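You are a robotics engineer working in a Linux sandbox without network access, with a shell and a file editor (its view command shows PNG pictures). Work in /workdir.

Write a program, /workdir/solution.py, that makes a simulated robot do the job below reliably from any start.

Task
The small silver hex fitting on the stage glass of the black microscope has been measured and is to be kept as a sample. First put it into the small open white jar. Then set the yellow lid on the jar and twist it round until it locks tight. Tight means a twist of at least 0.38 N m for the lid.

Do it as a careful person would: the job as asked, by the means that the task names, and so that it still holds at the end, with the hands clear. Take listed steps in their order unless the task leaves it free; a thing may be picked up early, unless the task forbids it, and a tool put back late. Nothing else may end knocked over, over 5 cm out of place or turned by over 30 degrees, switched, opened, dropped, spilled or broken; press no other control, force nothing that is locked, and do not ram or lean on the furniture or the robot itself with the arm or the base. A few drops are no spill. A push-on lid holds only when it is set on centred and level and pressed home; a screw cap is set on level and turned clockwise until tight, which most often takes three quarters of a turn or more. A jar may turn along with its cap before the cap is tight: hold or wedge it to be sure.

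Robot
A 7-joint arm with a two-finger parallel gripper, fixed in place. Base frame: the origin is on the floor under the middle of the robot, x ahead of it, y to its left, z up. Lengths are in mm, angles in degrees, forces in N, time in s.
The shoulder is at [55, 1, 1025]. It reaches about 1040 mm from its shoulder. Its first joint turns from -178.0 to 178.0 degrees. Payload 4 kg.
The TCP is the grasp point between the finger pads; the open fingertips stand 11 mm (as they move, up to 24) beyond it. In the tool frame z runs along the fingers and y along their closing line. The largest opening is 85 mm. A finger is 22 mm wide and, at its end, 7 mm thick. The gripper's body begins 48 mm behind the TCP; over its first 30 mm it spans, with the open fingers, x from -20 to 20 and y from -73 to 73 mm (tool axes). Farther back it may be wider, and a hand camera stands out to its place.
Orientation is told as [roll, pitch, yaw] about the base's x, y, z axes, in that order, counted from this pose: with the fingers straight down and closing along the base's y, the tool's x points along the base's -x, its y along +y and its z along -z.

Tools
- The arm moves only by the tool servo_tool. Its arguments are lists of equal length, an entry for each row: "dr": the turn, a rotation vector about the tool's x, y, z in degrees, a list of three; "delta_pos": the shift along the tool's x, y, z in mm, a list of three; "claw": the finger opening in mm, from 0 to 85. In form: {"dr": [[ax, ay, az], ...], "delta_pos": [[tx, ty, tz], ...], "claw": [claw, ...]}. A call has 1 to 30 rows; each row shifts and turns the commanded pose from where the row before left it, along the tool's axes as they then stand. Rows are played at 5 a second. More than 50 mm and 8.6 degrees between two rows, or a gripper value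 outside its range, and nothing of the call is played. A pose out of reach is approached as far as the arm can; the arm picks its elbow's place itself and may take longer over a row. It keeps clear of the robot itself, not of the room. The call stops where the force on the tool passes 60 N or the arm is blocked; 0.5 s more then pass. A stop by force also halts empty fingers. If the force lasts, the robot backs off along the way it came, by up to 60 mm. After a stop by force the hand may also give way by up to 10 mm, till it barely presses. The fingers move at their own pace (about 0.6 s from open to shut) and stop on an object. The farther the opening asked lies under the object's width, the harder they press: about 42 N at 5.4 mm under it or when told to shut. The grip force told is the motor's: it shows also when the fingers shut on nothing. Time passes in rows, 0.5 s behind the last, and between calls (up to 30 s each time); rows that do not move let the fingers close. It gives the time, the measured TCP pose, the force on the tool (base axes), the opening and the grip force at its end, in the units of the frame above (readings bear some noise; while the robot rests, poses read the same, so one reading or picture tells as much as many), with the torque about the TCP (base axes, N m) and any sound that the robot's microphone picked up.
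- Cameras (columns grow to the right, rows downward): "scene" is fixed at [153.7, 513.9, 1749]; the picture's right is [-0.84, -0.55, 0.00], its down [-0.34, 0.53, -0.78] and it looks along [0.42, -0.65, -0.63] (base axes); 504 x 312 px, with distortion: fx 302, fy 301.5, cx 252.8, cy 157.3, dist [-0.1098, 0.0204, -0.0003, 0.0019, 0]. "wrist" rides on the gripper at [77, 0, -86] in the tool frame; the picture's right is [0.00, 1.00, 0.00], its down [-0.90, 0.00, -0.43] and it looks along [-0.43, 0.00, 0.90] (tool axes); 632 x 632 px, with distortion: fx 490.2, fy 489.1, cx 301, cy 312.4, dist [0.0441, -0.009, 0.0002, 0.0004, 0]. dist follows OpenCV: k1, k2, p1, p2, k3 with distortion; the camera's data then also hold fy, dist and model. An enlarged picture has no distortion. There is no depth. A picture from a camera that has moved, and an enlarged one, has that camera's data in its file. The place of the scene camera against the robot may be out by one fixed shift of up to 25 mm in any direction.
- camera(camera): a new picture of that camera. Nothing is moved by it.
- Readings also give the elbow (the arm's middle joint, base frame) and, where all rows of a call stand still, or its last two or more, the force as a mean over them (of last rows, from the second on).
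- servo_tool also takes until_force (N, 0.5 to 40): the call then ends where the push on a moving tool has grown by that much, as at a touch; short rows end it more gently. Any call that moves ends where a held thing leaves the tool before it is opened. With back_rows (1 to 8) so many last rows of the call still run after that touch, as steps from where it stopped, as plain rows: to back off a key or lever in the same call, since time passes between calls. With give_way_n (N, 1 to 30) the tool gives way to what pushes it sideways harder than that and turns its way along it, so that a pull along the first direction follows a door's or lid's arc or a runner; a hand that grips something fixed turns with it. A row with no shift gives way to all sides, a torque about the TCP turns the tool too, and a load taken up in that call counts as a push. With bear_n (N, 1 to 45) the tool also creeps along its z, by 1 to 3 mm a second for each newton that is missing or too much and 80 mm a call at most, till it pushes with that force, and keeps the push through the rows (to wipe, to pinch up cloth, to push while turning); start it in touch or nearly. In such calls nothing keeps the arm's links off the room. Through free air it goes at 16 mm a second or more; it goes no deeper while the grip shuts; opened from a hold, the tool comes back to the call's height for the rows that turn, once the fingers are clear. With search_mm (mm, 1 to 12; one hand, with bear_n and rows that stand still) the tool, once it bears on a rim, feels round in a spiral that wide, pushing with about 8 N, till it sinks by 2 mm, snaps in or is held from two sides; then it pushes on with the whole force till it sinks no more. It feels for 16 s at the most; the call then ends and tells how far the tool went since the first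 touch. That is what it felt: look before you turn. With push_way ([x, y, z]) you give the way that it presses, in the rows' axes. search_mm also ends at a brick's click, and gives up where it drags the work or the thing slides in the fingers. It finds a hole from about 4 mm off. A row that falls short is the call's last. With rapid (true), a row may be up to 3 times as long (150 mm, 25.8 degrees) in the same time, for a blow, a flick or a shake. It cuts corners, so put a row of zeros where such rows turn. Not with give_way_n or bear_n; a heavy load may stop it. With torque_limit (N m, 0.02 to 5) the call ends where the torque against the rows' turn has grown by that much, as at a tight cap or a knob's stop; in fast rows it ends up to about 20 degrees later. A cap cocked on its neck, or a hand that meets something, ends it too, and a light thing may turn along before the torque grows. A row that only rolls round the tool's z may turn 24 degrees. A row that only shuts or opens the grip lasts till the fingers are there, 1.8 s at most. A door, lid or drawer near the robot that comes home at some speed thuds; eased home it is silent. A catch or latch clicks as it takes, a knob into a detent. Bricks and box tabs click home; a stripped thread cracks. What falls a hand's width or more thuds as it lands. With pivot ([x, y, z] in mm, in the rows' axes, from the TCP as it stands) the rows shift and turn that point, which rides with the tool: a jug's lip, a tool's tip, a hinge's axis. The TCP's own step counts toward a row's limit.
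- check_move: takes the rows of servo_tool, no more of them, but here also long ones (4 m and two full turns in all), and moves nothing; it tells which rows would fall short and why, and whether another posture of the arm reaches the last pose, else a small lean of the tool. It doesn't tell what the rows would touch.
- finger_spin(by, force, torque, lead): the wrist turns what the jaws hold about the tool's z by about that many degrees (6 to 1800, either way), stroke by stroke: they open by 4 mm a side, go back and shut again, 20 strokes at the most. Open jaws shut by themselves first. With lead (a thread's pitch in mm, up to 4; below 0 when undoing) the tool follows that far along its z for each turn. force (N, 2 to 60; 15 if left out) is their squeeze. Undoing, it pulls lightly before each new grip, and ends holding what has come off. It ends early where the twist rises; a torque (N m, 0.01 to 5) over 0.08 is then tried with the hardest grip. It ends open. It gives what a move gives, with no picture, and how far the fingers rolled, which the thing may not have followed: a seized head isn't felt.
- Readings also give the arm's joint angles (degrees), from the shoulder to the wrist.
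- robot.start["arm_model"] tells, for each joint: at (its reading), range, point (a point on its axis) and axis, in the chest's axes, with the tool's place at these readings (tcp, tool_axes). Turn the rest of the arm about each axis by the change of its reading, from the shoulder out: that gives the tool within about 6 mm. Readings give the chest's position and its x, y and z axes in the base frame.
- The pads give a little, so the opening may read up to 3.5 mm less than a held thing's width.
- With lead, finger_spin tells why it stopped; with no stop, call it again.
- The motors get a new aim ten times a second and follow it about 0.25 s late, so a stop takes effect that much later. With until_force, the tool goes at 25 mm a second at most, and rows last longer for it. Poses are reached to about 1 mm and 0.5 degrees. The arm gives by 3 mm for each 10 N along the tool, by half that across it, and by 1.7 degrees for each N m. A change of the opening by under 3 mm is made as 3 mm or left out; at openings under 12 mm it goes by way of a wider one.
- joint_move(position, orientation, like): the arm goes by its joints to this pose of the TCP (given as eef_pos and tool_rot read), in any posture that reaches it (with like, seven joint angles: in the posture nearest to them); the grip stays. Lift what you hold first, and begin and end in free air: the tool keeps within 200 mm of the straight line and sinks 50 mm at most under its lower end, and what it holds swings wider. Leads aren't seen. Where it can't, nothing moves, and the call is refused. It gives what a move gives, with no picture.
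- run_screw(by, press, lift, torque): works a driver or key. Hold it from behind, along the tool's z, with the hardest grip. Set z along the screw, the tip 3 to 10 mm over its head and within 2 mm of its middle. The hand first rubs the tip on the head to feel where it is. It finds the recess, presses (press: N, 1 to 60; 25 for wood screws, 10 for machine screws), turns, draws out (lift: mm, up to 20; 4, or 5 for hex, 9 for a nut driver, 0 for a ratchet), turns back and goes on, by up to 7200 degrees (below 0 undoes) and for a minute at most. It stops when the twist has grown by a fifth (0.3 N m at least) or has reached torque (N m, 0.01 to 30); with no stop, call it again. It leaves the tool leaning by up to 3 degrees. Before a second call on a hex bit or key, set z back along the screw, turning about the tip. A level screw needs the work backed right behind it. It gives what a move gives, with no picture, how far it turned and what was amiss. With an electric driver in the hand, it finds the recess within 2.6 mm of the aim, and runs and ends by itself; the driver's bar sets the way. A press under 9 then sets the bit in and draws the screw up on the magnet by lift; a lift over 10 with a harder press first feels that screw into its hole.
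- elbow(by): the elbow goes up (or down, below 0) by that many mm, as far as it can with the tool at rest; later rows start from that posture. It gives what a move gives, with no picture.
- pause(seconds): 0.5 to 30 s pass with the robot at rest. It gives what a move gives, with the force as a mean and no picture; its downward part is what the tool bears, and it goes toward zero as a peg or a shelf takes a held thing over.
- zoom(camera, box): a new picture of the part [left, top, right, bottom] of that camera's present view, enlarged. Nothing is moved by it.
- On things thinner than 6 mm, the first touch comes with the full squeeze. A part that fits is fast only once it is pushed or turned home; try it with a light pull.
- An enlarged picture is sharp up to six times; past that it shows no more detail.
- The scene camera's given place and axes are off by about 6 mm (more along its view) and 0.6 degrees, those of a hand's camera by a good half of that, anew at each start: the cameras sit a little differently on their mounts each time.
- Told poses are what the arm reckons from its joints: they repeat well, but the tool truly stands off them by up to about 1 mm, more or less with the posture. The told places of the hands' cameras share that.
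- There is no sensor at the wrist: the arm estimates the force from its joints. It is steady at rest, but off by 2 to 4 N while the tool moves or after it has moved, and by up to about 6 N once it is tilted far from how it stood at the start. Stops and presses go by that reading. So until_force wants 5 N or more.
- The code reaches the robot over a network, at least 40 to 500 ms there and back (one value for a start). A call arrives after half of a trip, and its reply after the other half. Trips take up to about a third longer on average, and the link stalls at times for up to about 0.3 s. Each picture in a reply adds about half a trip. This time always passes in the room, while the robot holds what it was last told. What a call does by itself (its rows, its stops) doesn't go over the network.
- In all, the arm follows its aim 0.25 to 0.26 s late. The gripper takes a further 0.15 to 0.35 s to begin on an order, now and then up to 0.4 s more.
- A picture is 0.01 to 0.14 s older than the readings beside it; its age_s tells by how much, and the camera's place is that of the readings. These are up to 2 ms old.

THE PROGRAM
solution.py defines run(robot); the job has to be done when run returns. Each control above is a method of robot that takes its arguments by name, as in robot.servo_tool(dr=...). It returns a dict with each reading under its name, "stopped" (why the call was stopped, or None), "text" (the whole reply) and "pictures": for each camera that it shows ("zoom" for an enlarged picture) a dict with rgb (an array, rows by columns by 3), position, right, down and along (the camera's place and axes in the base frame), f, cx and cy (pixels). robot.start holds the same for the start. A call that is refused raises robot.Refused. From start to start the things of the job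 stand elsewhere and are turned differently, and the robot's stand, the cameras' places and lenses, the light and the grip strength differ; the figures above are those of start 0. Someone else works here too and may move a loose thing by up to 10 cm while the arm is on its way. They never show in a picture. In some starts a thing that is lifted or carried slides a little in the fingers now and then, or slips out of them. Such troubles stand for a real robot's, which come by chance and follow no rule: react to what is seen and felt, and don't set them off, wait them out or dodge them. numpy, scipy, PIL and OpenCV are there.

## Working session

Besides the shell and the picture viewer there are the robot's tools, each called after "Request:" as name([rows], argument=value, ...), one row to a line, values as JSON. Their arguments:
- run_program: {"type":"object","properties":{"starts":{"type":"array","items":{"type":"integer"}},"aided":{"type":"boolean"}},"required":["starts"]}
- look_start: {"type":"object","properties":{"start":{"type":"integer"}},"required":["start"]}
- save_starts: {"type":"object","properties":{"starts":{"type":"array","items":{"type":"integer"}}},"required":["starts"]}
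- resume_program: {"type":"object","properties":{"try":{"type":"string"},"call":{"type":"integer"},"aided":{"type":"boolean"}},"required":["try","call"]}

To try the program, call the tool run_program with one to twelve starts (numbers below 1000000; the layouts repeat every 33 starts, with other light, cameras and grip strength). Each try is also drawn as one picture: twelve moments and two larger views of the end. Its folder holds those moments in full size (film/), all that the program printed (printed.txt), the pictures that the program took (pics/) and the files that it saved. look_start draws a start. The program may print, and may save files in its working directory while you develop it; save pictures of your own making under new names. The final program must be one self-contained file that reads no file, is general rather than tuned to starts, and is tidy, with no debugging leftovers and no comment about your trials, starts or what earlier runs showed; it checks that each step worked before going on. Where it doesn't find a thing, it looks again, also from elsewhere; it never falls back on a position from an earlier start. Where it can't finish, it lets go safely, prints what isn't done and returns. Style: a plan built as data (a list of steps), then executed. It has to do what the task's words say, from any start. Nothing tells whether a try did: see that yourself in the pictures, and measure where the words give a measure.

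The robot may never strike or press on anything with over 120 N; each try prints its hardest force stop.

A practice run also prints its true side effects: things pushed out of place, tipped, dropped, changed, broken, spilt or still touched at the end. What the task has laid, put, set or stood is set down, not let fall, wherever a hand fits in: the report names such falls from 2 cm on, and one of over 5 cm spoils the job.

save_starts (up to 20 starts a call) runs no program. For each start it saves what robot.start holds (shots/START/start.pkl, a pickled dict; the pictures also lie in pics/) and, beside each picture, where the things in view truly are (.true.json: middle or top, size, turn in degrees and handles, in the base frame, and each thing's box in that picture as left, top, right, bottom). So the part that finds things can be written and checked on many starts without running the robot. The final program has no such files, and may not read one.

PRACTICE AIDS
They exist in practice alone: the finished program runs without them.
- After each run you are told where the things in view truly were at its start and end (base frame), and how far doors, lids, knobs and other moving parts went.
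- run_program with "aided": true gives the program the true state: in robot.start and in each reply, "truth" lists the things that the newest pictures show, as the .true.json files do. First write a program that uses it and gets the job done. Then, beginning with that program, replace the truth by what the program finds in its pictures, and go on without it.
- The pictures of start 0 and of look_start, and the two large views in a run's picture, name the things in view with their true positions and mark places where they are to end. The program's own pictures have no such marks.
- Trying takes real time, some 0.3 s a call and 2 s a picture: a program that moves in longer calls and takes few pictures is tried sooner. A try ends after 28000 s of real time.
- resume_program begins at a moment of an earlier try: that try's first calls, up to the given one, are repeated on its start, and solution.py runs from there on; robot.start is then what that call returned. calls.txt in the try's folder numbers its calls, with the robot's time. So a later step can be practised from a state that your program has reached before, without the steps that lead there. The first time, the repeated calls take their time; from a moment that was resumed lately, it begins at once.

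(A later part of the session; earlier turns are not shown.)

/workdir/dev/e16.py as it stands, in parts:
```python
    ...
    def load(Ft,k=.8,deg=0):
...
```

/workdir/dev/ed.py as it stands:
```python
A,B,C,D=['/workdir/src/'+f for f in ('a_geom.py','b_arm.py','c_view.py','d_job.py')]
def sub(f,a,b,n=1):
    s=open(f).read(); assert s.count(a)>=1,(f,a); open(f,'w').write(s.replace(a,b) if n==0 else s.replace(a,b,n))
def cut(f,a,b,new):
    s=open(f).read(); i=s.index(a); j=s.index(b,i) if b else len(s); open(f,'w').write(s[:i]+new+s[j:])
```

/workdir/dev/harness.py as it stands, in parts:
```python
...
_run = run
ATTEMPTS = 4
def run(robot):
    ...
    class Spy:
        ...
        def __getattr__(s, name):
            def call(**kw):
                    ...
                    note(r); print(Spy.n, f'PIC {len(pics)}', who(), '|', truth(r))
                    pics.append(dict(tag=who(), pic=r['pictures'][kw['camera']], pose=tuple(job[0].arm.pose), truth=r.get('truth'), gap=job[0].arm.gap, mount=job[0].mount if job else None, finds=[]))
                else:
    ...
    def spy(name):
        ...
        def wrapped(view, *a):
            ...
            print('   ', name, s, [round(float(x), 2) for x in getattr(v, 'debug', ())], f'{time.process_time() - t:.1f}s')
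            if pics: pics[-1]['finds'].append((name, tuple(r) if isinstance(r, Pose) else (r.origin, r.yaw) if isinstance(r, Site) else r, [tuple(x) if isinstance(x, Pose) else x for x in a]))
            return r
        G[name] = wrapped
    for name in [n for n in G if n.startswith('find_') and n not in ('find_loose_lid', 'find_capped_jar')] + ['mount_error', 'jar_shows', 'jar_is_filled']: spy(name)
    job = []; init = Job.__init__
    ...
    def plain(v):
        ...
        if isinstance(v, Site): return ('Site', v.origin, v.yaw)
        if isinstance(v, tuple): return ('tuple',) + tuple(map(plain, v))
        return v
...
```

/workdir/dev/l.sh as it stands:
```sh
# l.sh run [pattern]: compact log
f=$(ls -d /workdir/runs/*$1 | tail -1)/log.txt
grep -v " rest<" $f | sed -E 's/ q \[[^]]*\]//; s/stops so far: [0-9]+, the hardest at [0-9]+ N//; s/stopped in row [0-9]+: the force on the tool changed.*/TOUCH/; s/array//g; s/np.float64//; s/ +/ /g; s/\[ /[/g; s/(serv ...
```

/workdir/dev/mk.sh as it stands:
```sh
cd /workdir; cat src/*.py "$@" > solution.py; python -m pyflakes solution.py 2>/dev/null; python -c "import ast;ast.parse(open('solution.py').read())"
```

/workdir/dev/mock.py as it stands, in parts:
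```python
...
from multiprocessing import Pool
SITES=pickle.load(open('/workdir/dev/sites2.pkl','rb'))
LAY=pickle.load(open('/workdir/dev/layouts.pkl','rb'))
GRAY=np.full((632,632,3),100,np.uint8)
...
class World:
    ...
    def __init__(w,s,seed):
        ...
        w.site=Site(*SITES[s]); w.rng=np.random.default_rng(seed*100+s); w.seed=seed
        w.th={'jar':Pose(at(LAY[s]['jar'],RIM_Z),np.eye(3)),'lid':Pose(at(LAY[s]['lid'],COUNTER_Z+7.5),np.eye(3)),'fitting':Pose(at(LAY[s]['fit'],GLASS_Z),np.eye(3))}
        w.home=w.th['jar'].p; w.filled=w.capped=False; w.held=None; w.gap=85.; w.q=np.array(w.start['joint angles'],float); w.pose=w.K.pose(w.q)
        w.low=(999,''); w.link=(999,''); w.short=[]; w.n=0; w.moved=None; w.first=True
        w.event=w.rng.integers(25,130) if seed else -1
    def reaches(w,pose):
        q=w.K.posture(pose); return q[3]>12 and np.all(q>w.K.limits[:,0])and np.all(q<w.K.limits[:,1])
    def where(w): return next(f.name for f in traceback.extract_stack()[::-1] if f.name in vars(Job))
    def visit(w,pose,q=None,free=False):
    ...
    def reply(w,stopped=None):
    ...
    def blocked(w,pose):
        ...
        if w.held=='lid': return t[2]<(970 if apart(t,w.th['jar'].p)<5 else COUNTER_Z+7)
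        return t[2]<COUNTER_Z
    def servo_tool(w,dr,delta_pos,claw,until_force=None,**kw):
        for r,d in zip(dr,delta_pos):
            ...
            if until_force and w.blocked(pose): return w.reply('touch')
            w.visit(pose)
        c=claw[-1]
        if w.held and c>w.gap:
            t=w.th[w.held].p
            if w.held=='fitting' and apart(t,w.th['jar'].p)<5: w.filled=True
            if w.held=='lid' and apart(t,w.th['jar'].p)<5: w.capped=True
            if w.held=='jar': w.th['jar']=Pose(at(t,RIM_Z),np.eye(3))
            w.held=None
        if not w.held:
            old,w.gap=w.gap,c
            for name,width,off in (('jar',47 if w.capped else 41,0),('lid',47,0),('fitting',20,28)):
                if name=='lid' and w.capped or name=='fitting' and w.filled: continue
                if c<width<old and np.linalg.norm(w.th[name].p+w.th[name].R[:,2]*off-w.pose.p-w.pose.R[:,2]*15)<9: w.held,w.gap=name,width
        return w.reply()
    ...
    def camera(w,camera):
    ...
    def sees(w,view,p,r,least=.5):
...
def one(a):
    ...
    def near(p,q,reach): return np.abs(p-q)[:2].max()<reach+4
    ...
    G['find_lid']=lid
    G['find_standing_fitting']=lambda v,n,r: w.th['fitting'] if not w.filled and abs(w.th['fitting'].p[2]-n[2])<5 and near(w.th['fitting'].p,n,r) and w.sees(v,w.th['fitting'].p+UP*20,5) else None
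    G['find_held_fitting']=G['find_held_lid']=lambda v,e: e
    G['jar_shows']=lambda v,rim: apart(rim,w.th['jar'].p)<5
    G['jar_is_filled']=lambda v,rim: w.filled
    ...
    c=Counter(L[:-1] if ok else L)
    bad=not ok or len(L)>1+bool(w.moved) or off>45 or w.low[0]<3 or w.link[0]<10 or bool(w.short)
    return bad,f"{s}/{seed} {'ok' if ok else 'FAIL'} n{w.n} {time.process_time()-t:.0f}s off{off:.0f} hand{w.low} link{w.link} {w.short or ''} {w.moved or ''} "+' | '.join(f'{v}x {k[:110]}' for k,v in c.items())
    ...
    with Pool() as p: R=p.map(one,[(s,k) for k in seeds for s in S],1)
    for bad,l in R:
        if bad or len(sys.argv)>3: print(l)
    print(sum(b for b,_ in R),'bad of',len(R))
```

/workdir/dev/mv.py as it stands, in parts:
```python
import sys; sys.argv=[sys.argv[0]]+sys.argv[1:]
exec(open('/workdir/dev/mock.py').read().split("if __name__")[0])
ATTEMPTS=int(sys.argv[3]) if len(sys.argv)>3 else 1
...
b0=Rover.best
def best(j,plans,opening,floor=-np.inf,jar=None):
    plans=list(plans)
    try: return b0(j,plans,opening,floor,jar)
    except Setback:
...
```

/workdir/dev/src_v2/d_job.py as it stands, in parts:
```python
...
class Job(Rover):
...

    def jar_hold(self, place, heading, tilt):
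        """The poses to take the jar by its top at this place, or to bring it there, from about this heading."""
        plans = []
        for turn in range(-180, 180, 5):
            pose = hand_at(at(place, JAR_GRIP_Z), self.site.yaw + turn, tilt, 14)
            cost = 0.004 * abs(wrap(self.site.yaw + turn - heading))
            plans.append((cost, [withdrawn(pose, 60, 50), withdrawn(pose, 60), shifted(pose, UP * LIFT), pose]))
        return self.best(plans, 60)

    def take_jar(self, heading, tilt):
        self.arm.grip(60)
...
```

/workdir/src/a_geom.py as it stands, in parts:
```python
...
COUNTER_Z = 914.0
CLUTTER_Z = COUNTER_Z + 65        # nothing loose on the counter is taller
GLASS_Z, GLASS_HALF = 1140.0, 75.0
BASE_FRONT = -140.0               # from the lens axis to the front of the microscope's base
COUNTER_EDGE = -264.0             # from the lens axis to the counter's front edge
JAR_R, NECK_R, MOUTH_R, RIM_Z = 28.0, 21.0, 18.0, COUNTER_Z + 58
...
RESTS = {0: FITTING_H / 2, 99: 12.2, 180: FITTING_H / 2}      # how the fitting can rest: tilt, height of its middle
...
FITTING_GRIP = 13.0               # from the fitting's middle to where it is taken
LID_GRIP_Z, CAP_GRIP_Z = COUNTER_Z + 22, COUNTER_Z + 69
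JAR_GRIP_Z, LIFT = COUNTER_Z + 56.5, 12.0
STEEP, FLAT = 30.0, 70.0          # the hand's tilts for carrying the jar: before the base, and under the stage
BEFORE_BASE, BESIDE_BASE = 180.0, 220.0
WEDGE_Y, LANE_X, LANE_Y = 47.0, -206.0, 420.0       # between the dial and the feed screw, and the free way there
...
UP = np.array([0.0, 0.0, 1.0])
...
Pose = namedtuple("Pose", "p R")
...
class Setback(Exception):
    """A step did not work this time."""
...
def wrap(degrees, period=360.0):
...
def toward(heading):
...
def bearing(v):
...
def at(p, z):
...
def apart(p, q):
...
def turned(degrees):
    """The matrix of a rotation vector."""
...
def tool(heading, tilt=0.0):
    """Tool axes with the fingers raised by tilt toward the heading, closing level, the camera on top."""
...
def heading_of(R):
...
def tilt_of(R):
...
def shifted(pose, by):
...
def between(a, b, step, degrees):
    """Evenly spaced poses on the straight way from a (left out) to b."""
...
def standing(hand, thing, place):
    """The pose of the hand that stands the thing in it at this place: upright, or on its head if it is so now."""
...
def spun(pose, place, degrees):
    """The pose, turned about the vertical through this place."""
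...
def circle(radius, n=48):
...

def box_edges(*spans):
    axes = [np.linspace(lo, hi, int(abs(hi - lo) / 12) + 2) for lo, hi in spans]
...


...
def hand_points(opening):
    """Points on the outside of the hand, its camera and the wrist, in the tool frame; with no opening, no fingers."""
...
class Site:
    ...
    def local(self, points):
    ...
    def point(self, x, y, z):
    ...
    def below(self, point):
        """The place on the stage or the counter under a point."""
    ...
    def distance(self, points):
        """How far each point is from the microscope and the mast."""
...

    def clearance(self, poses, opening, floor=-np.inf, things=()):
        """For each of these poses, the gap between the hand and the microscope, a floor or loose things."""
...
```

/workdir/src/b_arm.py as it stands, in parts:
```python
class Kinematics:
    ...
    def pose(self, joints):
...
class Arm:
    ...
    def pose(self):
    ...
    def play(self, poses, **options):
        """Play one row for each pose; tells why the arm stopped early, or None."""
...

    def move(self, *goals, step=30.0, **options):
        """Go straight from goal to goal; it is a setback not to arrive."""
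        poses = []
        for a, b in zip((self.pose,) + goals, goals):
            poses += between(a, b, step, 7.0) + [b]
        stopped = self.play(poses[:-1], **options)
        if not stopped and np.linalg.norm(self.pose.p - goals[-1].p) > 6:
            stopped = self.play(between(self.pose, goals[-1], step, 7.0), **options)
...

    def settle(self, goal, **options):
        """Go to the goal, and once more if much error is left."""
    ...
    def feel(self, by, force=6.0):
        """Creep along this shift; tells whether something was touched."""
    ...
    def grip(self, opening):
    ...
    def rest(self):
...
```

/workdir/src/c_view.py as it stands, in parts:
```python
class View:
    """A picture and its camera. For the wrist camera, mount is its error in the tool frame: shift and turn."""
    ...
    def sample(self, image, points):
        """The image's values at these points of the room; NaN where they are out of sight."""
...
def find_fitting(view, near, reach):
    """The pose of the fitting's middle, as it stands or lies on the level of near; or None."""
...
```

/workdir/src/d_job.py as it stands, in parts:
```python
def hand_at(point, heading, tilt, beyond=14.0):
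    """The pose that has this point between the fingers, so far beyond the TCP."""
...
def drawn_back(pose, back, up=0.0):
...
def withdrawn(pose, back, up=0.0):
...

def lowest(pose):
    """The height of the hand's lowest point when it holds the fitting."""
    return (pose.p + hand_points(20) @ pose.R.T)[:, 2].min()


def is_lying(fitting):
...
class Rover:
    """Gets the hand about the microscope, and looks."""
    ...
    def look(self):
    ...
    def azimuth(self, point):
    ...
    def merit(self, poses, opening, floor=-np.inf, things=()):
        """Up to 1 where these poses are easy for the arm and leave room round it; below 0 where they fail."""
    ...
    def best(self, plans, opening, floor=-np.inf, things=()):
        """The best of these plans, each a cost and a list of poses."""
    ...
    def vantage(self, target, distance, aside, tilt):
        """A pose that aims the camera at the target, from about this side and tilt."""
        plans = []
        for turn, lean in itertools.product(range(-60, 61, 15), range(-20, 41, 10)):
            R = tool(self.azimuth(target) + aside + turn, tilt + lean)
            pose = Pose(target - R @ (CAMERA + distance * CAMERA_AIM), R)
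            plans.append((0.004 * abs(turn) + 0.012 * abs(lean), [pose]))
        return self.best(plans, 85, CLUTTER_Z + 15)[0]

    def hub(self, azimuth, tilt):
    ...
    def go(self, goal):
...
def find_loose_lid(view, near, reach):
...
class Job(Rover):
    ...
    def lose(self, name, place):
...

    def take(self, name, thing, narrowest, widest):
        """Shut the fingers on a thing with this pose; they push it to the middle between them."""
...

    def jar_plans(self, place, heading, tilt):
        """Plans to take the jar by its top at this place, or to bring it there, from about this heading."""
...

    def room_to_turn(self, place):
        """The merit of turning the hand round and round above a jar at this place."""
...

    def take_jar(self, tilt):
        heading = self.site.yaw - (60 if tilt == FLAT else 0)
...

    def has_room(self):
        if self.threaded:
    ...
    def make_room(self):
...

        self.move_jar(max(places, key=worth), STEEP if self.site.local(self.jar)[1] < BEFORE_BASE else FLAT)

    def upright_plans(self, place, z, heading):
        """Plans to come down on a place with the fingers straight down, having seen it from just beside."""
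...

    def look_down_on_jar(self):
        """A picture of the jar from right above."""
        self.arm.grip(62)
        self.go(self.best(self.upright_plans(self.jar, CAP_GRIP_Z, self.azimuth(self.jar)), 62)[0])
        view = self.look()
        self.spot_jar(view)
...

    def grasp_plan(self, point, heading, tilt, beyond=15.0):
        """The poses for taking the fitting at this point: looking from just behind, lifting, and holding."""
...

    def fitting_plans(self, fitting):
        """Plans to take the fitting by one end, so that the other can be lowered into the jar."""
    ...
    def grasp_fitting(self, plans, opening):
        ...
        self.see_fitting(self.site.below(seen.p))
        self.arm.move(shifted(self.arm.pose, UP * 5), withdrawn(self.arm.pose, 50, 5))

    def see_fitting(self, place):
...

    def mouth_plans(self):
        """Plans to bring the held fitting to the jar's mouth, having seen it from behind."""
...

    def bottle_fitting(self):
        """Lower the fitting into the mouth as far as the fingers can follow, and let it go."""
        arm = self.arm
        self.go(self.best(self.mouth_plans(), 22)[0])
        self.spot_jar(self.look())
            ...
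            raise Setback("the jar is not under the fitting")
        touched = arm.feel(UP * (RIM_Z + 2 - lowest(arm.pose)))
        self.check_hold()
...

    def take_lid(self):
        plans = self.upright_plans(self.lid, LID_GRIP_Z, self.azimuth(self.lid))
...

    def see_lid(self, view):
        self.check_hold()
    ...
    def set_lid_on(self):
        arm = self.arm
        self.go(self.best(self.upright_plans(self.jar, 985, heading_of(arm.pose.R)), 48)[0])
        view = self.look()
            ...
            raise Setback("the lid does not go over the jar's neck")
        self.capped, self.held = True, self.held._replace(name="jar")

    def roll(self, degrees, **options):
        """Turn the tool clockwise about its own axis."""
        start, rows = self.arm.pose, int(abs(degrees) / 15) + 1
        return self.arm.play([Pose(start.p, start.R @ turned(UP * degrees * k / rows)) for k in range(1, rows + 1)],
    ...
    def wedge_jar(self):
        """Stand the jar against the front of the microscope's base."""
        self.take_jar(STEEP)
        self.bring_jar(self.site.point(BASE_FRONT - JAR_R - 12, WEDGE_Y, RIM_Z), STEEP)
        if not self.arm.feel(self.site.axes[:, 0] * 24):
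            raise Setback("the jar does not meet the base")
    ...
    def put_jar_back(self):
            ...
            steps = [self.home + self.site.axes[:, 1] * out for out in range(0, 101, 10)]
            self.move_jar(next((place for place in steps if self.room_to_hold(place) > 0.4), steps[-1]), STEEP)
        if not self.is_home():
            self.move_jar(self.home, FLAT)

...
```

```bash
cd /workdir; cat > /tmp/e.py <<'E'
exec(open('dev/ed.py').read())
import pickle,numpy as np
L=pickle.load(open('/workdir/dev/layouts.pkl','rb')); S=pickle.load(open('/workdir/dev/sites2.pkl','rb'))
L[22]['lid']=np.array([30,263,921.]); L[12]['lid']=np.array([500,515,921.]); L[2]['lid']=np.array([569,-328,921.]); S[2]=(np.array([381,-735.5,0]),-45)
pickle.dump(L,open('/workdir/dev/layouts.pkl','wb')); pickle.dump(S,open('/workdir/dev/sites2.pkl','wb'))
M='/workdir/dev/mock.py'
sub(M,"Pose(at(LAY[s]['fit'],GLASS_Z),np.eye(3))","Pose(at(LAY[s]['fit'],GLASS_Z+15),np.eye(3))")
sub(M,"w.event=w.rng.integers(25,130) if seed else -1","w.event=w.rng.integers(25,130) if 0<seed<100 else -1; w.drop=seed>=100")
sub(M,"        return t[2]<COUNTER_Z\n","        return t[2]<w.site.below(t)[2]+(12 if is_lying(w.th['fitting']) else 15)\n")
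sub(M,"            w.visit(pose)\n        c=claw[-1]","""            w.visit(pose)
            if w.drop and w.held=='fitting' and w.where()=='bottle_fitting' and w.rng.random()<.12:
                w.drop=False; t=w.th['fitting'].p
                for _ in range(200):
                    p=w.site.below(t+at(w.rng.normal(0,40,2),0)); x,y,z=w.site.local(p)
                    if x>COUNTER_EDGE+15 and w.site.distance(p+UP*16)>15 and min(apart(p,w.th[k].p) for k in ('jar','lid'))>45: break
                tilt=w.rng.choice([0,99,99,99,180]); w.th['fitting']=Pose(p+UP*RESTS[tilt],turned(UP*w.rng.uniform(0,360))@turned((0,tilt,0))@turned(UP*30))
                w.held=None; w.gap=0; w.moved=f'drop {x:.0f},{y:.0f},{z:.0f} t{tilt} h{wrap(bearing(w.th["fitting"].R[:,2])-w.site.yaw):.0f}'
                return w.reply('left the tool')
        c=claw[-1]""")
sub(M,"            if w.held=='lid' and apart","            if w.held=='fitting' and not w.filled: f=w.th['fitting']; w.th['fitting']=Pose(w.site.below(t)+UP*(12.2 if is_lying(f) else 15),f.R)\n            if w.held=='lid' and apart")
sub(M,"('fitting',20,28)","('fitting',20,6)")
sub(M,"w.pose.R[:,2]*15)<9","w.pose.R[:,2]*15)<(22 if off else 9)")
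cut(M,"    G['find_standing_fitting']","    G['jar_shows']","""    G['find_fitting']=lambda v,n,r,*a: w.th['fitting'] if not w.filled and abs(w.th['fitting'].p[2]-15-n[2])<5 and near(w.th['fitting'].p,n,r) and w.sees(v,w.th['fitting'].p+UP*5,5) else None
    G['pick_out_fitting']=G['find_fitting']
    G['find_held_lid']=lambda v,e: e
""")
sub(M,"if f.name in vars(Job))","if f.name in vars(Job) and f.name!='grasp_fitting')")
sub(M,"len(L)>1+bool(w.moved)","len(L)>1+2*bool(w.moved)")
V='/workdir/dev/mv.py'
sub(V,'jar=None','things=()'); sub(V,'floor,jar','floor,things',0)
H='/workdir/dev/harness.py'
sub(H,"+ ['mount_error',","+ ['pick_out_fitting', 'mount_error',")
sub(H,"ATTEMPTS = 4","ATTEMPTS = 5")
sub(H,"for x in a]))","for x in a if not isinstance(x, Site)]))")
sub(H,"finds=[]))","finds=[], site=(job[0].site.origin, job[0].site.yaw) if job[0].site else None))")
sub(H,"        if isinstance(v, tuple): return ('tuple',)","        if isinstance(v, dict): return dict(v)\n        if isinstance(v, tuple): return ('tuple',)")
E
python /tmp/e.py; nproc; time python dev/mock.py "range(33)" "[0]"
```

```text
2
12/0 FAIL n80 5s off83 hand(15, 'see_fitting') link(34, 'bottle_fitting')   8x take the lid: there is no room for the hand | 1x Not done: take the lid; set the lid on the jar; run the lid down its thread; wedge the jar; twist the lid tigh
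22/0 FAIL n68 7s off175 hand(8, 'locate_fitting') link(29, 'take_jar') ['bring_jar', 'locate_fitting']  8x take the lid: there is no room for the hand | 1x Not done: take the lid; set the lid on the jar; run the lid down its thread; wedge the jar; twist the lid tigh
2 bad of 33
real	2m1.086s
user	3m50.484s
sys	0m8.478s
```

```bash
cd /workdir; python dev/mv.py 12 0 2>&1 | cut -c1-200; python dev/mv.py 22 0 2>&1 | cut -c1-200; sh dev/l.sh 066_start22 "STEP|: |bring|take_jar" 220 | head -24 | cut -c1-220
```

```text
NO ROOM take_lid
 merit
   -0.17
   [-165.  429. 1030.] h124 t0 q[ 46.  62.  -0.   6.   0. 112.  79.] e-0.15 c165
   [-190.  466. 1010.] h124 t0 q[ 49.  64.  -0.   6.   0. 110.  75.] e-0.17 c207
   [-190.  466.  936.] h124 t0 q[49. 60.  0. 29. -0. 92. 75.] e0.21 c209
 merit
   -0.17
   [-175.  424. 1030.] h109 t0 q[ 46.  57.  -0.  17.   0. 106.  63.] e-0.01 c165
   [-190.  466. 1010.] h109 t0 q[ 49.  64.  -0.   6.   0. 110.  60.] e-0.17 c210
   [-190.  466.  936.] h109 t0 q[49. 60.  0. 29. -0. 92. 60.] e0.21 c212
12/0 FAIL n73 6s off83 hand(15, 'see_fitting') link(34, 'bottle_fitting')   1x take the lid: there is no room for the hand | 1x Not done: take the lid; set the lid on the jar; run the lid down its thr
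NO ROOM take_lid
 merit
   0.27
   [-253.  389. 1030.] h51 t0 q[165. -20.  55. 117.  17.  75.  25.] e0.60 c24
   [-225.  424. 1010.] h51 t0 q[  15.   27. -111.  117.   26.   75.    6.] e1.00 c8
   [-225.  424.  936.] h51 t0 q[ 25.  30. -98. 126.  34.  63.   0.] e1.00 c8
 merit
   0.26
   [-243.  383. 1030.] h66 t0 q[165. -18.  58. 116.  16.  74.  44.] e0.58 c17
   [-225.  424. 1010.] h66 t0 q[  15.   27. -111.  117.   26.   75.   21.] e1.00 c7
   [-225.  424.  936.] h66 t0 q[ 25.  30. -98. 126.  34.  63.  15.] e1.00 c7
22/0 FAIL n61 6s off175 hand(8, 'locate_fitting') link(29, 'take_jar') ['bring_jar', 'locate_fitting']  1x take the lid: there is no room for the hand | 1x Not done: take the lid; set the lid on the j
STEP find the microscope call 0
STEP find the jar and the lid call 16
STEP make room round the jar call 32
33 t85 grip<take_jar<move_jar [61.6 382.6 1104.2] h-17.6 t10.0 r0.1 F [1. 0.5 -0.4] Tz -0.06 g 60.1 0.1 
34 t90 swing<go<take_jar [168.1 516.3 1046. ] h43.5 t70.0 r0.0 F [3.2 0.9 -0.5] Tz 0.31 g 60.1 0.0 
36 PIC 10 take_jar<move_jar<make_room<action fit[507, 450, 1155]y-92t0 jar[214, 570, 943]y-121t0 lid[30, 263, 921]y0t0
37 t94 move<take_jar<move_jar [167.3 516.4 995.6] h44.0 t70.0 r-0.0 F [2.5 1.6 -0.4] Tz 0.31 g 60.1 0.1 
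39 PIC 11 take_jar<move_jar<make_room<action fit[507, 450, 1155]y-92t0 jar[214, 570, 943]y-121t0 lid[30, 263, 921]y0t0
40 t99 move<settle<take_jar [204.8 559. 977.3] h44.1 t70.0 r-0.4 F [1.6 -0.7 5. ] Tz 0.39 g 60.5 0.1 
41 t100 move<settle<take_jar [204.7 558.8 977.4] h43.8 t70.0 r-0.3 F [1.7 -0.4 8.2] Tz 0.51 g 60.5 0.2 
42 t102 grip<take<take_jar [203.8 560.1 978.3] h43.6 t70.2 r-0.2 F [-0.7 3.7 7.9] Tz -0.11 g 40.3 37.9 
43 t105 move<bring_jar<move_jar [169.2 501.9 983.4] h77.2 t69.0 r0.6 F [2. 1.5 1.1] Tz 0.39 g 40.3 37.7 out of reach, approached as far as the arm can: row 10 (row 10: joint 4 at its end (1 is at the shoulder); short by 
make room round the jar: the arm did not get there (out of reach)
47 t111 let_go [169.4 503. 980.2] h77.2 t68.9 r0.5 F [1.4 1.6 1. ] Tz 0.25 g 54.0 0.1 out of reach, approached as far as the arm can: row 1 (row 1: joint 4 at its end (1 is at the shoulder); short by 9.0 mm and 0.0 d
STEP make room round the jar call 47
48 t113 grip<take_jar<move_jar [169.8 502.9 980. ] h77.1 t68.9 r0.6 F [3. 1.2 0.7] Tz 0.35 g 60.1 0.1 
make room round the jar: there is no room for the hand
51 t117 let_go [169.5 501.7 981.2] h77.2 t68.9 r0.6 F [3.1 2.7 0.1] Tz 0.36 g 73.9 0.2 out of reach, approached as far as the arm can: row 1 (row 1: joint 4 at its end (1 is at the shoulder); short by 8.0 mm and 0.0 d
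STEP make room round the jar call 51
52 t119 grip<take_jar<move_jar [169.5 501.8 981.1] h77.1 t68.9 r0.6 F [3.1 2.7 0.2] Tz 0.37 g 60.1 0.0 
make room round the jar: there is no room for the hand
55 t123 let_go [169.5 500.7 983. ] h77.1 t69.0 r0.6 F [3.3 3.5 0.1] Tz 0.54 g 73.9 0.2 out of reach, approached as far as the arm can: row 1 (row 1: joint 4 at its end (1 is at the shoulder); short by 8.0 mm and 0.0 d
STEP make room round the jar call 55
56 t125 grip<take_jar<move_jar [169.5 500.8 983. ] h77.1 t69.0 r0.6 F [3.2 3.5 0.2] Tz 0.52 g 60.1 0.1 
```

```bash
cd /workdir; cat > /tmp/e.py <<'E'
exec(open('dev/ed.py').read())
cut(D,'    def jar_plans(','    def room_to_turn(','''    def jar_hold(self, place, heading, tilt):
        """The poses for taking the jar by its top at this place, or leaving it there: above, behind, at it, lifted."""
        pose = hand_at(at(place, JAR_GRIP_Z), heading, tilt)
        return [withdrawn(pose, 60, 50), withdrawn(pose, 60), pose, shifted(pose, UP * LIFT)]

    def room_to_hold(self, place):
        """The merit of the best steep hold on a jar at this place."""
        return max(self.merit(self.jar_hold(place, heading, STEEP), 60) for heading in range(0, 360, 15))

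''')
cut(D,'    def take_jar(','    def has_room(','''    def jar_way(self, place, tilt):
        """Holds on the jar all along a low way to this place, round the base and the cases; or None."""
        start, end = self.site.local(self.jar), self.site.local(place)
        corners = [(start[0], min(start[1], LANE_Y)), (end[0], min(end[1], LANE_Y))]
        if min(start[1], end[1]) < BEFORE_BASE:
            corners[1:1] = [(LANE_X, y) for _, y in corners]
        corners = [self.jar, *(self.site.point(x, y, RIM_Z) for x, y in corners), place]
        spots = [self.jar] + [spot for a, b in zip(corners, corners[1:])
                              for spot in np.linspace(a, b, int(np.ceil(apart(a, b) / 25)) + 1)[1:]] + [place]
        headings = np.arange(-180, 180, 6)
        holds = [[self.jar_hold(spot, self.site.yaw + heading, tilt) for heading in headings] for spot in spots]
        merits = np.array([[self.merit(hold if k in (0, len(spots) - 1) else hold[-1:], 60) for hold in row]
                           for k, row in enumerate(holds)])
        turns = abs(wrap(headings[:, None] - headings))
        picks = cheapest_picks(np.where(merits > 0, (1 - merits) ** 2 + 0.0002 * abs(headings), np.inf),
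                               np.where(turns <= 18, 0.004 * turns, np.inf))
        return picks and [row[pick] for row, pick in zip(holds, picks)]

    def carry_jar(self, places, tilts):
        """Take the jar and carry it until it hangs just above the first of these places that it can be brought to."""
        way = next(filter(None, itertools.starmap(self.jar_way, itertools.product(places, tilts))), None)
        if way is None:
            raise Setback("there is no clear way for the jar")
        (above, behind, grasp, _), planned = way[0], self.jar
        self.arm.grip(60)
        self.go(above)
        self.spot_jar(self.look())
        self.arm.move(behind, until_force=10)
        self.spot_jar(self.look())
        if self.capped and not self.threaded:
            raise Setback("the jar cannot be carried by its loose lid")
        if self.home is None:
            x, y, _ = self.site.local(self.jar)
            self.home = self.site.point(max(x, COUNTER_EDGE + 42), max(y, BESIDE_BASE), RIM_Z)
        self.arm.settle(shifted(grasp, self.jar - planned), until_force=10)
        self.take("jar", Pose(at(self.jar, JAR_GRIP_Z), np.eye(3)), 38, 50)
        lifted = [shifted(self.arm.pose, UP * LIFT)] + [hold[-1] for hold in way[1:]]
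        self.arm.move(*lifted, shifted(lifted[-1], UP * (4 - LIFT)))

    def set_jar_down(self):
        if not self.arm.feel(-UP * 14):
            raise Setback("the jar did not come to stand")
        self.jar = at(self.thing.p, RIM_Z)
        self.release()
        self.arm.move(withdrawn(self.arm.pose, 60))
        self.spot_jar(self.look())
        self.arm.move(shifted(self.arm.pose, UP * 50))

    def move_jar(self, places):
        self.carry_jar(places, JAR_TILTS)
        self.set_jar_down()

''')
sub(D,"self.move_jar(max(places, key=worth), STEEP if self.site.local(self.jar)[1] < BEFORE_BASE else FLAT)","self.move_jar(sorted(places, key=worth, reverse=True)[:12:3])")
sub(D,'''        self.take_jar(STEEP)
        self.bring_jar(self.site.point(BASE_FRONT - JAR_R - 12, WEDGE_Y, RIM_Z), STEEP)
''','''        self.carry_jar([self.site.point(BASE_FRONT - JAR_R - 12, WEDGE_Y, RIM_Z)], JAR_TILTS)
''')
sub(D,"self.move_jar(next((place for place in steps if self.room_to_hold(place) > 0.4), steps[-1]), STEEP)","self.move_jar([place for place in steps if self.room_to_hold(place) > 0.4] or steps[-1:])")
sub(D,"self.move_jar(self.home, FLAT)","self.move_jar([self.home])")
sub(A,'''STEEP, FLAT = 30.0, 70.0          # the hand's tilts for carrying the jar: before the base, and under the stage''','''JAR_TILTS = (30.0, 70.0, 50.0)    # of the hand that carries the jar; the flat ones reach under the stage''')
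sub(D,"self.jar_hold(place, heading, STEEP)","self.jar_hold(place, heading, JAR_TILTS[0])")
sub(A,'def box_edges(','''def cheapest_picks(costs, changes):
    """One column for each row of costs, so that these and the costs of changing column are least; or None."""
    totals = [costs[0]]
    for row in costs[1:]:
        totals.append((totals[-1][:, None] + changes).min(0) + row)
    picks = [totals[-1].argmin()]
    for total in totals[-2::-1]:
        picks.insert(0, (total + changes[:, picks[0]]).argmin())
    return picks if np.isfinite(totals[-1].min()) else None


def box_edges(''')
sub(B,'''        for a, b in zip((self.pose,) + goals, goals):
            poses += between(a, b, step, 7.0) + [b]
        stopped = self.play(poses[:-1], **options)''','''        for a, b in zip((self.pose,) + goals, goals):
            poses += between(a, b, step, 7.0) + [b] * (apart(a.p, b.p) > step or abs(a.p[2] - b.p[2]) > 3)
        stopped = self.play(poses, **options)''')
# the lid, with a leaning hand if need be
sub(D,'''def lowest(pose):
    """The height of the hand's lowest point when it holds the fitting."""
    return (pose.p + hand_points(20) @ pose.R.T)[:, 2].min()
''','''def lowest(pose, opening):
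    """The height of the hand's lowest point."""
    return (pose.p + hand_points(opening) @ pose.R.T)[:, 2].min()
''')
sub(D,'lowest(arm.pose)','lowest(arm.pose, 20)')
cut(D,'    def grasp_plan(','    def fitting_plans(','')
sub(D,'''    def take(self, name, thing, narrowest, widest):''','''    def grasp_plan(self, point, heading, tilt, beyond=15.0, width=20):
        """The poses for taking a low thing at this point: looking from just behind, lifting, and holding."""
        grasp = hand_at(point, heading, tilt, beyond)
        grasp = shifted(grasp, UP * max(0, self.site.below(point)[2] + 1.5 - lowest(grasp, width)))
        return [withdrawn(grasp, 55), shifted(grasp, UP * 5), grasp]

    def take(self, name, thing, narrowest, widest):''')
cut(D,'    def take_lid(','    def see_lid(','''    def lid_plans(self):
        """Plans to take the lid: with the fingers straight down, or else leaning."""
        for turn, tilt in itertools.product(range(-180, 180, 15), (0, 20, 40)):
            cost = 0.002 * abs(turn) + 0.02 * tilt
            _, lift, grasp = self.grasp_plan(self.lid, self.azimuth(self.lid) + turn, tilt, width=47)
            yield cost, [drawn_back(withdrawn(grasp, 75), 25), withdrawn(grasp, 35), lift, grasp]

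    def take_lid(self):
        sight, behind, _, grasp = self.best(self.lid_plans(), 62, things=self.others("lid"))
        self.arm.grip(62)
        self.go(sight)
        seen = find_loose_lid(self.look(), self.lid, 20)
        if seen is None or apart(seen, self.lid) > 15:
            self.lose("lid", self.lid)
            raise Setback("the lid is not where it was")
        self.arm.move(shifted(behind, seen - self.lid))
        self.arm.settle(shifted(grasp, seen - self.lid), until_force=8)
        self.take("lid", Pose(seen, np.eye(3)), 43, 50)
        self.arm.move(shifted(self.arm.pose, UP * 5), withdrawn(self.arm.pose, 60, 5))

''')
cut(D,'    def mouth_plans(','    def bottle_fitting(','')
sub(D,'''    def look_down_on_jar(self):''','''    def mouth_plans(self, back, up):
        """Plans to bring what the hand holds to the jar's mouth, having seen that from so far behind and above."""
        for turn in range(-180, 180, 10):
            mouth = spun(standing(self.arm.pose, self.thing, self.jar), self.jar, turn)
            sight = drawn_back(mouth, back, up)
            overhang = max(0, COUNTER_EDGE + 70 - self.site.local(sight.p)[0])
            yield 0.003 * abs(turn) + 0.01 * overhang, [sight, shifted(mouth, UP * 30), mouth]

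    def look_down_on_jar(self):''')
sub(D,"self.best(self.mouth_plans(), 22)","self.best(self.mouth_plans(90, 40), 22)")
sub(D,"self.go(self.best(self.upright_plans(self.jar, 985, heading_of(arm.pose.R)), 48)[0])","self.go(self.best(self.mouth_plans(45, 43), 48)[0])")
sub(D,'''        self.capped, self.held = True, self.held._replace(name="jar")
''','''        self.capped, self.held = True, self.held._replace(name="jar")
        if tilt_of(arm.pose.R) > 5:
            self.release()
            arm.move(withdrawn(arm.pose, 60))
''')
cut(D,'    def upright_plans(','    def mouth_plans(','')
sub(D,'''        self.arm.grip(62)
        self.go(self.best(self.upright_plans(self.jar, CAP_GRIP_Z, self.azimuth(self.jar)), 62)[0])
''','''        plans = []
        for turn in range(-150, 151, 15):
            pose = Pose(at(self.jar, CAP_GRIP_Z), tool(self.azimuth(self.jar) + turn))
            plans.append((0.002 * abs(turn), [drawn_back(pose, 45, 47), shifted(pose, UP * 27), pose]))
        self.arm.grip(62)
        self.go(self.best(plans, 62)[0])
''')
sub(A,'LID_GRIP_Z, CAP_GRIP_Z = COUNTER_Z + 22, COUNTER_Z + 69','CAP_GRIP_Z = COUNTER_Z + 69')
E
python /tmp/e.py; sh dev/mk.sh dev/harness.py;  time python dev/mock.py "range(33)" "[0]"
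```

```text
0/0 FAIL n0 0s off0 hand(999, '') link(999, '')   1x Traceback (most recent call last): | 1x   File "/workdir/dev/mock.py", line 115, in one | 1x     try: run(w) | 1x          ~~~^^^ | 1x   File "<string>", line 1417, in run | 1x   File "<string>", line 881, in find_microscope | 1x   File "<string>", line 359, in move | 1x TypeError: can't multiply sequence by non-int of type 'numpy.bool'
1/0 FAIL n0 0s off0 hand(999, '') link(999, '')   1x Traceback (most recent call last): | 1x   File "/workdir/dev/mock.py", line 115, in one | 1x     try: run(w) | 1x          ~~~^^^ | 1x   File "<string>", line 1417, in run | 1x   File "<string>", line 881, in find_microscope | 1x   File "<string>", line 359, in move | 1x TypeError: can't multiply sequence by non-int of type 'numpy.bool'
2/0 FAIL n0 0s off0 hand(999, '') link(999, '')   1x Traceback (most recent call last): | 1x   File "/workdir/dev/mock.py", line 115, in one | 1x     try: run(w) | 1x          ~~~^^^ | 1x   File "<string>", line 1417, in run | 1x   File "<string>", line 881, in find_microscope | 1x   File "<string>", line 359, in move | 1x TypeError: can't multiply sequence by non-int of type 'numpy.bool'
3/0 FAIL n0 0s off0 hand(999, '') link(999, '')   1x Traceback (most recent call last): | 1x   File "/workdir/dev/mock.py", line 115, in one | 1x     try: run(w) | 1x          ~~~^^^ | 1x   File "<string>", line 1417, in run | 1x   File "<string>", line 881, in find_microscope | 1x   File "<string>", line 359, in move | 1x TypeError: can't multiply sequence by non-int of type 'numpy.bool'
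4/0 FAIL n0 0s off0 hand(999, '') link(999, '')   1x Traceback (most recent call last): | 1x   File "/workdir/dev/mock.py", line 115, in one | 1x     try: run(w) | 1x          ~~~^^^ | 1x   File "<string>", line 1417, in run | 1x   File "<string>", line 881, in find_microscope | 1x   File "<string>", line 359, in move | 1x TypeError: can't multiply sequence by non-int of type 'numpy.bool'
5/0 FAIL n0 0s off0 hand(999, '') link(999, '')   1x Traceback (most recent call last): | 1x   File "/workdir/dev/mock.py", line 115, in one | 1x     try: run(w) | 1x          ~~~^^^ | 1x   File "<string>", line 1417, in run | 1x   File "<string>", line 881, in find_microscope | 1x   File "<string>", line 359, in move | 1x TypeError: can't multiply sequence by non-int of type 'numpy.bool'
6/0 FAIL n0 0s off0 hand(999, '') link(999, '')   1x Traceback (most recent call last): | 1x   File "/workdir/dev/mock.py", line 115, in one | 1x     try: run(w) | 1x          ~~~^^^ | 1x   File "<string>", line 1417, in run | 1x   File "<string>", line 881, in find_microscope | 1x   File "<string>", line 359, in move | 1x TypeError: can't multiply sequence by non-int of type 'numpy.bool'
7/0 FAIL n0 0s off0 hand(999, '') link(999, '')   1x Traceback (most recent call last): | 1x   File "/workdir/dev/mock.py", line 115, in one | 1x     try: run(w) | 1x          ~~~^^^ | 1x   File "<string>", line 1417, in run | 1x   File "<string>", line 881, in find_microscope | 1x   File "<string>", line 359, in move | 1x TypeError: can't multiply sequence by non-int of type 'numpy.bool'
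8/0 FAIL n0 0s off0 hand(999, '') link(999, '')   1x Traceback (most recent call last): | 1x   File "/workdir/dev/mock.py", line 115, in one | 1x     try: run(w) | 1x          ~~~^^^ | 1x   File "<string>", line 1417, in run | 1x   File "<string>", line 881, in find_microscope | 1x   File "<string>", line 359, in move | 1x TypeError: can't multiply sequence by non-int of type 'numpy.bool'
9/0 FAIL n0 0s off0 hand(999, '') link(999, '')   1x Traceback (most recent call last): | 1x   File "/workdir/dev/mock.py", line 115, in one | 1x     try: run(w) | 1x          ~~~^^^ | 1x   File "<string>", line 1417, in run | 1x   File "<string>", line 881, in find_microscope | 1x   File "<string>", line 359, in move | 1x TypeError: can't multiply sequence by non-int of type 'numpy.bool'
10/0 FAIL n0 0s off0 hand(999, '') link(999, '')   1x Traceback (most recent call last): | 1x   File "/workdir/dev/mock.py", line 115, in one | 1x     try: run(w) | 1x          ~~~^^^ | 1x   File "<string>", line 1417, in run | 1x   File "<string>", line 881, in find_microscope | 1x   File "<string>", line 359, in move | 1x TypeError: can't multiply sequence by non-int of type 'numpy.bool'
11/0 FAIL n0 0s off0 hand(999, '') link(999, '')   1x Traceback (most recent call last): | 1x   File "/workdir/dev/mock.py", line 115, in one | 1x     try: run(w) | 1x          ~~~^^^ | 1x   File "<string>", line 1417, in run | 1x   File "<string>", line 881, in find_microscope | 1x   File "<string>", line 359, in move | 1x TypeError: can't multiply sequence by non-int of type 'numpy.bool'
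12/0 FAIL n0 0s off0 hand(999, '') link(999, '')   1x Traceback (most recent call last): | 1x   File "/workdir/dev/mock.py", line 115, in one | 1x     try: run(w) | 1x          ~~~^^^ | 1x   File "<string>", line 1417, in run | 1x   File "<string>", line 881, in find_microscope | 1x   File "<string>", line 359, in move | 1x TypeError: can't multiply sequence by non-int of type 'numpy.bool'
13/0 FAIL n0 0s off0 hand(999, '') link(999, '')   1x Traceback (most recent call last): | 1x   File "/workdir/dev/mock.py", line 115, in one | 1x     try: run(w) | 1x          ~~~^^^ | 1x   File "<string>", line 1417, in run | 1x   File "<string>", line 881, in find_microscope | 1x   File "<string>", line 359, in move | 1x TypeError: can't multiply sequence by non-int of type 'numpy.bool'
14/0 FAIL n0 0s off0 hand(999, '') link(999, '')   1x Traceback (most recent call last): | 1x   File "/workdir/dev/mock.py", line 115, in one | 1x     try: run(w) | 1x          ~~~^^^ | 1x   File "<string>", line 1417, in run | 1x   File "<string>", line 881, in find_microscope | 1x   File "<string>", line 359, in move | 1x TypeError: can't multiply sequence by non-int of type 'numpy.bool'
15/0 FAIL n0 0s off0 hand(999, '') link(999, '')   1x Traceback (most recent call last): | 1x   File "/workdir/dev/mock.py", line 115, in one | 1x     try: run(w) | 1x          ~~~^^^ | 1x   File "<string>", line 1417, in run | 1x   File "<string>", line 881, in find_microscope | 1x   File "<string>", line 359, in move | 1x TypeError: can't multiply sequence by non-int of type 'numpy.bool'
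16/0 FAIL n0 0s off0 hand(999, '') link(999, '')   1x Traceback (most recent call last): | 1x   File "/workdir/dev/mock.py", line 115, in one | 1x     try: run(w) | 1x          ~~~^^^ | 1x   File "<string>", line 1417, in run | 1x   File "<string>", line 881, in find_microscope | 1x   File "<string>", line 359, in move | 1x TypeError: can't multiply sequence by non-int of type 'numpy.bool'
17/0 FAIL n0 0s off0 hand(999, '') link(999, '')   1x Traceback (most recent call last): | 1x   File "/workdir/dev/mock.py", line 115, in one | 1x     try: run(w) | 1x          ~~~^^^ | 1x   File "<string>", line 1417, in run | 1x   File "<string>", line 881, in find_microscope | 1x   File "<string>", line 359, in move | 1x TypeError: can't multiply sequence by non-int of type 'numpy.bool'
18/0 FAIL n0 0s off0 hand(999, '') link(999, '')   1x Traceback (most recent call last): | 1x   File "/workdir/dev/mock.py", line 115, in one | 1x     try: run(w) | 1x          ~~~^^^ | 1x   File "<string>", line 1417, in run | 1x   File "<string>", line 881, in find_microscope | 1x   File "<string>", line 359, in move | 1x TypeError: can't multiply sequence by non-int of type 'numpy.bool'
19/0 FAIL n0 0s off0 hand(999, '') link(999, '')   1x Traceback (most recent call last): | 1x   File "/workdir/dev/mock.py", line 115, in one | 1x     try: run(w) | 1x          ~~~^^^ | 1x   File "<string>", line 1417, in run | 1x   File "<string>", line 881, in find_microscope | 1x   File "<string>", line 359, in move | 1x TypeError: can't multiply sequence by non-int of type 'numpy.bool'
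20/0 FAIL n0 0s off0 hand(999, '') link(999, '')   1x Traceback (most recent call last): | 1x   File "/workdir/dev/mock.py", line 115, in one | 1x     try: run(w) | 1x          ~~~^^^ | 1x   File "<string>", line 1417, in run | 1x   File "<string>", line 881, in find_microscope | 1x   File "<string>", line 359, in move | 1x TypeError: can't multiply sequence by non-int of type 'numpy.bool'
21/0 FAIL n0 0s off0 hand(999, '') link(999, '')   1x Traceback (most recent call last): | 1x   File "/workdir/dev/mock.py", line 115, in one | 1x     try: run(w) | 1x          ~~~^^^ | 1x   File "<string>", line 1417, in run | 1x   File "<string>", line 881, in find_microscope | 1x   File "<string>", line 359, in move | 1x TypeError: can't multiply sequence by non-int of type 'numpy.bool'
22/0 FAIL n0 0s off0 hand(999, '') link(999, '')   1x Traceback (most recent call last): | 1x   File "/workdir/dev/mock.py", line 115, in one | 1x     try: run(w) | 1x          ~~~^^^ | 1x   File "<string>", line 1417, in run | 1x   File "<string>", line 881, in find_microscope | 1x   File "<string>", line 359, in move | 1x TypeError: can't multiply sequence by non-int of type 'numpy.bool'
23/0 FAIL n0 0s off0 hand(999, '') link(999, '')   1x Traceback (most recent call last): | 1x   File "/workdir/dev/mock.py", line 115, in one | 1x     try: run(w) | 1x          ~~~^^^ | 1x   File "<string>", line 1417, in run | 1x   File "<string>", line 881, in find_microscope | 1x   File "<string>", line 359, in move | 1x TypeError: can't multiply sequence by non-int of type 'numpy.bool'
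24/0 FAIL n0 0s off0 hand(999, '') link(999, '')   1x Traceback (most recent call last): | 1x   File "/workdir/dev/mock.py", line 115, in one | 1x     try: run(w) | 1x          ~~~^^^ | 1x   File "<string>", line 1417, in run | 1x   File "<string>", line 881, in find_microscope | 1x   File "<string>", line 359, in move | 1x TypeError: can't multiply sequence by non-int of type 'numpy.bool'
25/0 FAIL n0 0s off0 hand(999, '') link(999, '')   1x Traceback (most recent call last): | 1x   File "/workdir/dev/mock.py", line 115, in one | 1x     try: run(w) | 1x          ~~~^^^ | 1x   File "<string>", line 1417, in run | 1x   File "<string>", line 881, in find_microscope | 1x   File "<string>", line 359, in move | 1x TypeError: can't multiply sequence by non-int of type 'numpy.bool'
26/0 FAIL n0 0s off0 hand(999, '') link(999, '')   1x Traceback (most recent call last): | 1x   File "/workdir/dev/mock.py", line 115, in one | 1x     try: run(w) | 1x          ~~~^^^ | 1x   File "<string>", line 1417, in run | 1x   File "<string>", line 881, in find_microscope | 1x   File "<string>", line 359, in move | 1x TypeError: can't multiply sequence by non-int of type 'numpy.bool'
27/0 FAIL n0 0s off0 hand(999, '') link(999, '')   1x Traceback (most recent call last): | 1x   File "/workdir/dev/mock.py", line 115, in one | 1x     try: run(w) | 1x          ~~~^^^ | 1x   File "<string>", line 1417, in run | 1x   File "<string>", line 881, in find_microscope | 1x   File "<string>", line 359, in move | 1x TypeError: can't multiply sequence by non-int of type 'numpy.bool'
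28/0 FAIL n0 0s off0 hand(999, '') link(999, '')   1x Traceback (most recent call last): | 1x   File "/workdir/dev/mock.py", line 115, in one | 1x     try: run(w) | 1x          ~~~^^^ | 1x   File "<string>", line 1417, in run | 1x   File "<string>", line 881, in find_microscope | 1x   File "<string>", line 359, in move | 1x TypeError: can't multiply sequence by non-int of type 'numpy.bool'
29/0 FAIL n0 0s off0 hand(999, '') link(999, '')   1x Traceback (most recent call last): | 1x   File "/workdir/dev/mock.py", line 115, in one | 1x     try: run(w) | 1x          ~~~^^^ | 1x   File "<string>", line 1417, in run | 1x   File "<string>", line 881, in find_microscope | 1x   File "<string>", line 359, in move | 1x TypeError: can't multiply sequence by non-int of type 'numpy.bool'
30/0 FAIL n0 0s off0 hand(999, '') link(999, '')   1x Traceback (most recent call last): | 1x   File "/workdir/dev/mock.py", line 115, in one | 1x     try: run(w) | 1x          ~~~^^^ | 1x   File "<string>", line 1417, in run | 1x   File "<string>", line 881, in find_microscope | 1x   File "<string>", line 359, in move | 1x TypeError: can't multiply sequence by non-int of type 'numpy.bool'
31/0 FAIL n0 0s off0 hand(999, '') link(999, '')   1x Traceback (most recent call last): | 1x   File "/workdir/dev/mock.py", line 115, in one | 1x     try: run(w) | 1x          ~~~^^^ | 1x   File "<string>", line 1417, in run | 1x   File "<string>", line 881, in find_microscope | 1x   File "<string>", line 359, in move | 1x TypeError: can't multiply sequence by non-int of type 'numpy.bool'
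32/0 FAIL n0 0s off0 hand(999, '') link(999, '')   1x Traceback (most recent call last): | 1x   File "/workdir/dev/mock.py", line 115, in one | 1x     try: run(w) | 1x          ~~~^^^ | 1x   File "<string>", line 1417, in run | 1x   File "<string>", line 881, in find_microscope | 1x   File "<string>", line 359, in move | 1x TypeError: can't multiply sequence by non-int of type 'numpy.bool'
33 bad of 33
real	0m1.141s
user	0m1.076s
sys	0m0.158s
```

```bash
cd /workdir; cat > /tmp/e.py <<'E'
exec(open('dev/ed.py').read())
cut(B,'    def move(','        if not stopped and','''    def move(self, *goals, step=30.0, **options):
        """Go straight from goal to goal, with a halt after each long stretch; it is a setback not to arrive."""
        poses = []
        for a, b in zip((self.pose,) + goals, goals):
            poses += between(a, b, step, 7.0) + [b] * int(np.linalg.norm(b.p - a.p) > step)
        stopped = self.play(poses, **options)
''')
sub(D,'''        lifted = [shifted(self.arm.pose, UP * LIFT)] + [hold[-1] for hold in way[1:]]
        self.arm.move(*lifted, shifted(lifted[-1], UP * (4 - LIFT)))
''','''        self.arm.move(shifted(self.arm.pose, UP * LIFT))
        self.arm.move(*(hold[-1] for hold in way[1:]), shifted(way[-1][2], UP * 4))
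''')
sub(D,'''        self.arm.move(shifted(self.arm.pose, UP * 5), withdrawn(self.arm.pose, 50, 5))
''','''        self.arm.move(shifted(self.arm.pose, UP * 5))
        self.arm.move(withdrawn(self.arm.pose, 50))
''')
sub(D,"self.arm.move(shifted(self.arm.pose, UP * 5), withdrawn(self.arm.pose, 60, 5))","self.arm.move(withdrawn(self.arm.pose, 60, 5))")
M='/workdir/dev/mock.py'
sub(M,"    for bad,l in R:\n        if bad or len(sys.argv)>3: print(l)","    for l in [l for bad,l in R if bad or len(sys.argv)>3][:14]: print(l[:330])")
E
python /tmp/e.py; sh dev/mk.sh dev/harness.py;  time python dev/mock.py "range(33)" "[0]"
```

```text
22/0 ok n131 16s off10 hand(5, 'set_jar_down') link(40, 'survey_counter') ['locate_fitting']  
1 bad of 33
real	3m10.641s
user	5m53.075s
sys	0m10.699s
```

```bash
cd /workdir; cat > dev/drop.py <<'E'

ATTEMPTS = 30
DROPS = 4
_look = Rover.look
def look(self):
    self.arm.rest(); r = self.robot.camera(camera="wrist")
    v = View(r["pictures"]["wrist"], self.arm.pose, self.arm.gap, self.mount); v.truth = r.get('truth'); return v
Rover.look = look
if 'REAL' not in globals():
  def pick_out_fitting(view, near, reach, site, things):
    for t in view.truth or []:
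        if t['name'] == 'hex fitting' and abs(t['centre'][2] - near[2] - 14) < 6 and apart(t['centre'], near) < 250:
            c = np.array(t['centre'], float)
            if np.isfinite(view.sample(view.light, c + circle(20, 8))).all() and site.distance(np.linspace(c + UP * 6, view.position, 60)).min() > 0:
                return find_fitting(view, at(c, near[2]), 4)
def drop(j):
    if not hasattr(j, 'n'): j.n = 0
    rng = np.random.default_rng(int(j.site.origin[0] * 100) % 100000 + j.n)
    j.n += 1
    if j.n > DROPS: return Job.bottle_fitting(j)
    for _ in range(50):
        p = j.site.point(rng.uniform(-140, 0), rng.uniform(235, 400), rng.uniform(990, 1190)) if j.n != 2 else j.site.point(rng.uniform(-80, 0), rng.uniform(100, 170), rng.uniform(1190, 1220))
        if min(apart(p, o) for o in j.others('fitting')) < 70: continue
        try: pose = j.best([(0.002 * abs(t), [spun(standing(j.arm.pose, j.thing, p), p, t)]) for t in range(-180, 180, 20)], 38, CLUTTER_Z); break
        except Setback: pass
    pose = pose[0]; pose = Pose(pose.p, pose.R @ turned((0, rng.uniform(-6, 6), 0)))
    j.go(pose); j.check_hold()
    j.lose('fitting', j.thing.p); j.held = None; j.arm.claw = 40
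    j.arm.play(between(j.arm.pose, shifted(j.arm.pose, toward(j.site.yaw + 90) * rng.uniform(1, 90)), 30, 7)); j.arm.play([j.arm.pose] * 5)
    print('DROP', j.site.local(p))
    j.arm.grip(85)
    for aside in (35, -80):
        with contextlib.suppress(Setback):
            t = j.last_seen['fitting']; j.go(j.vantage(t, 270, aside, 65 if t[2] > 1000 else 15)); j.look()
k = [s.name for s in PLAN].index('put the fitting into the jar')
PLAN[k:] = [PLAN[k]._replace(action=drop)]
E
sh dev/mk.sh dev/harness.py dev/drop.py
```

```text
(no output)
```

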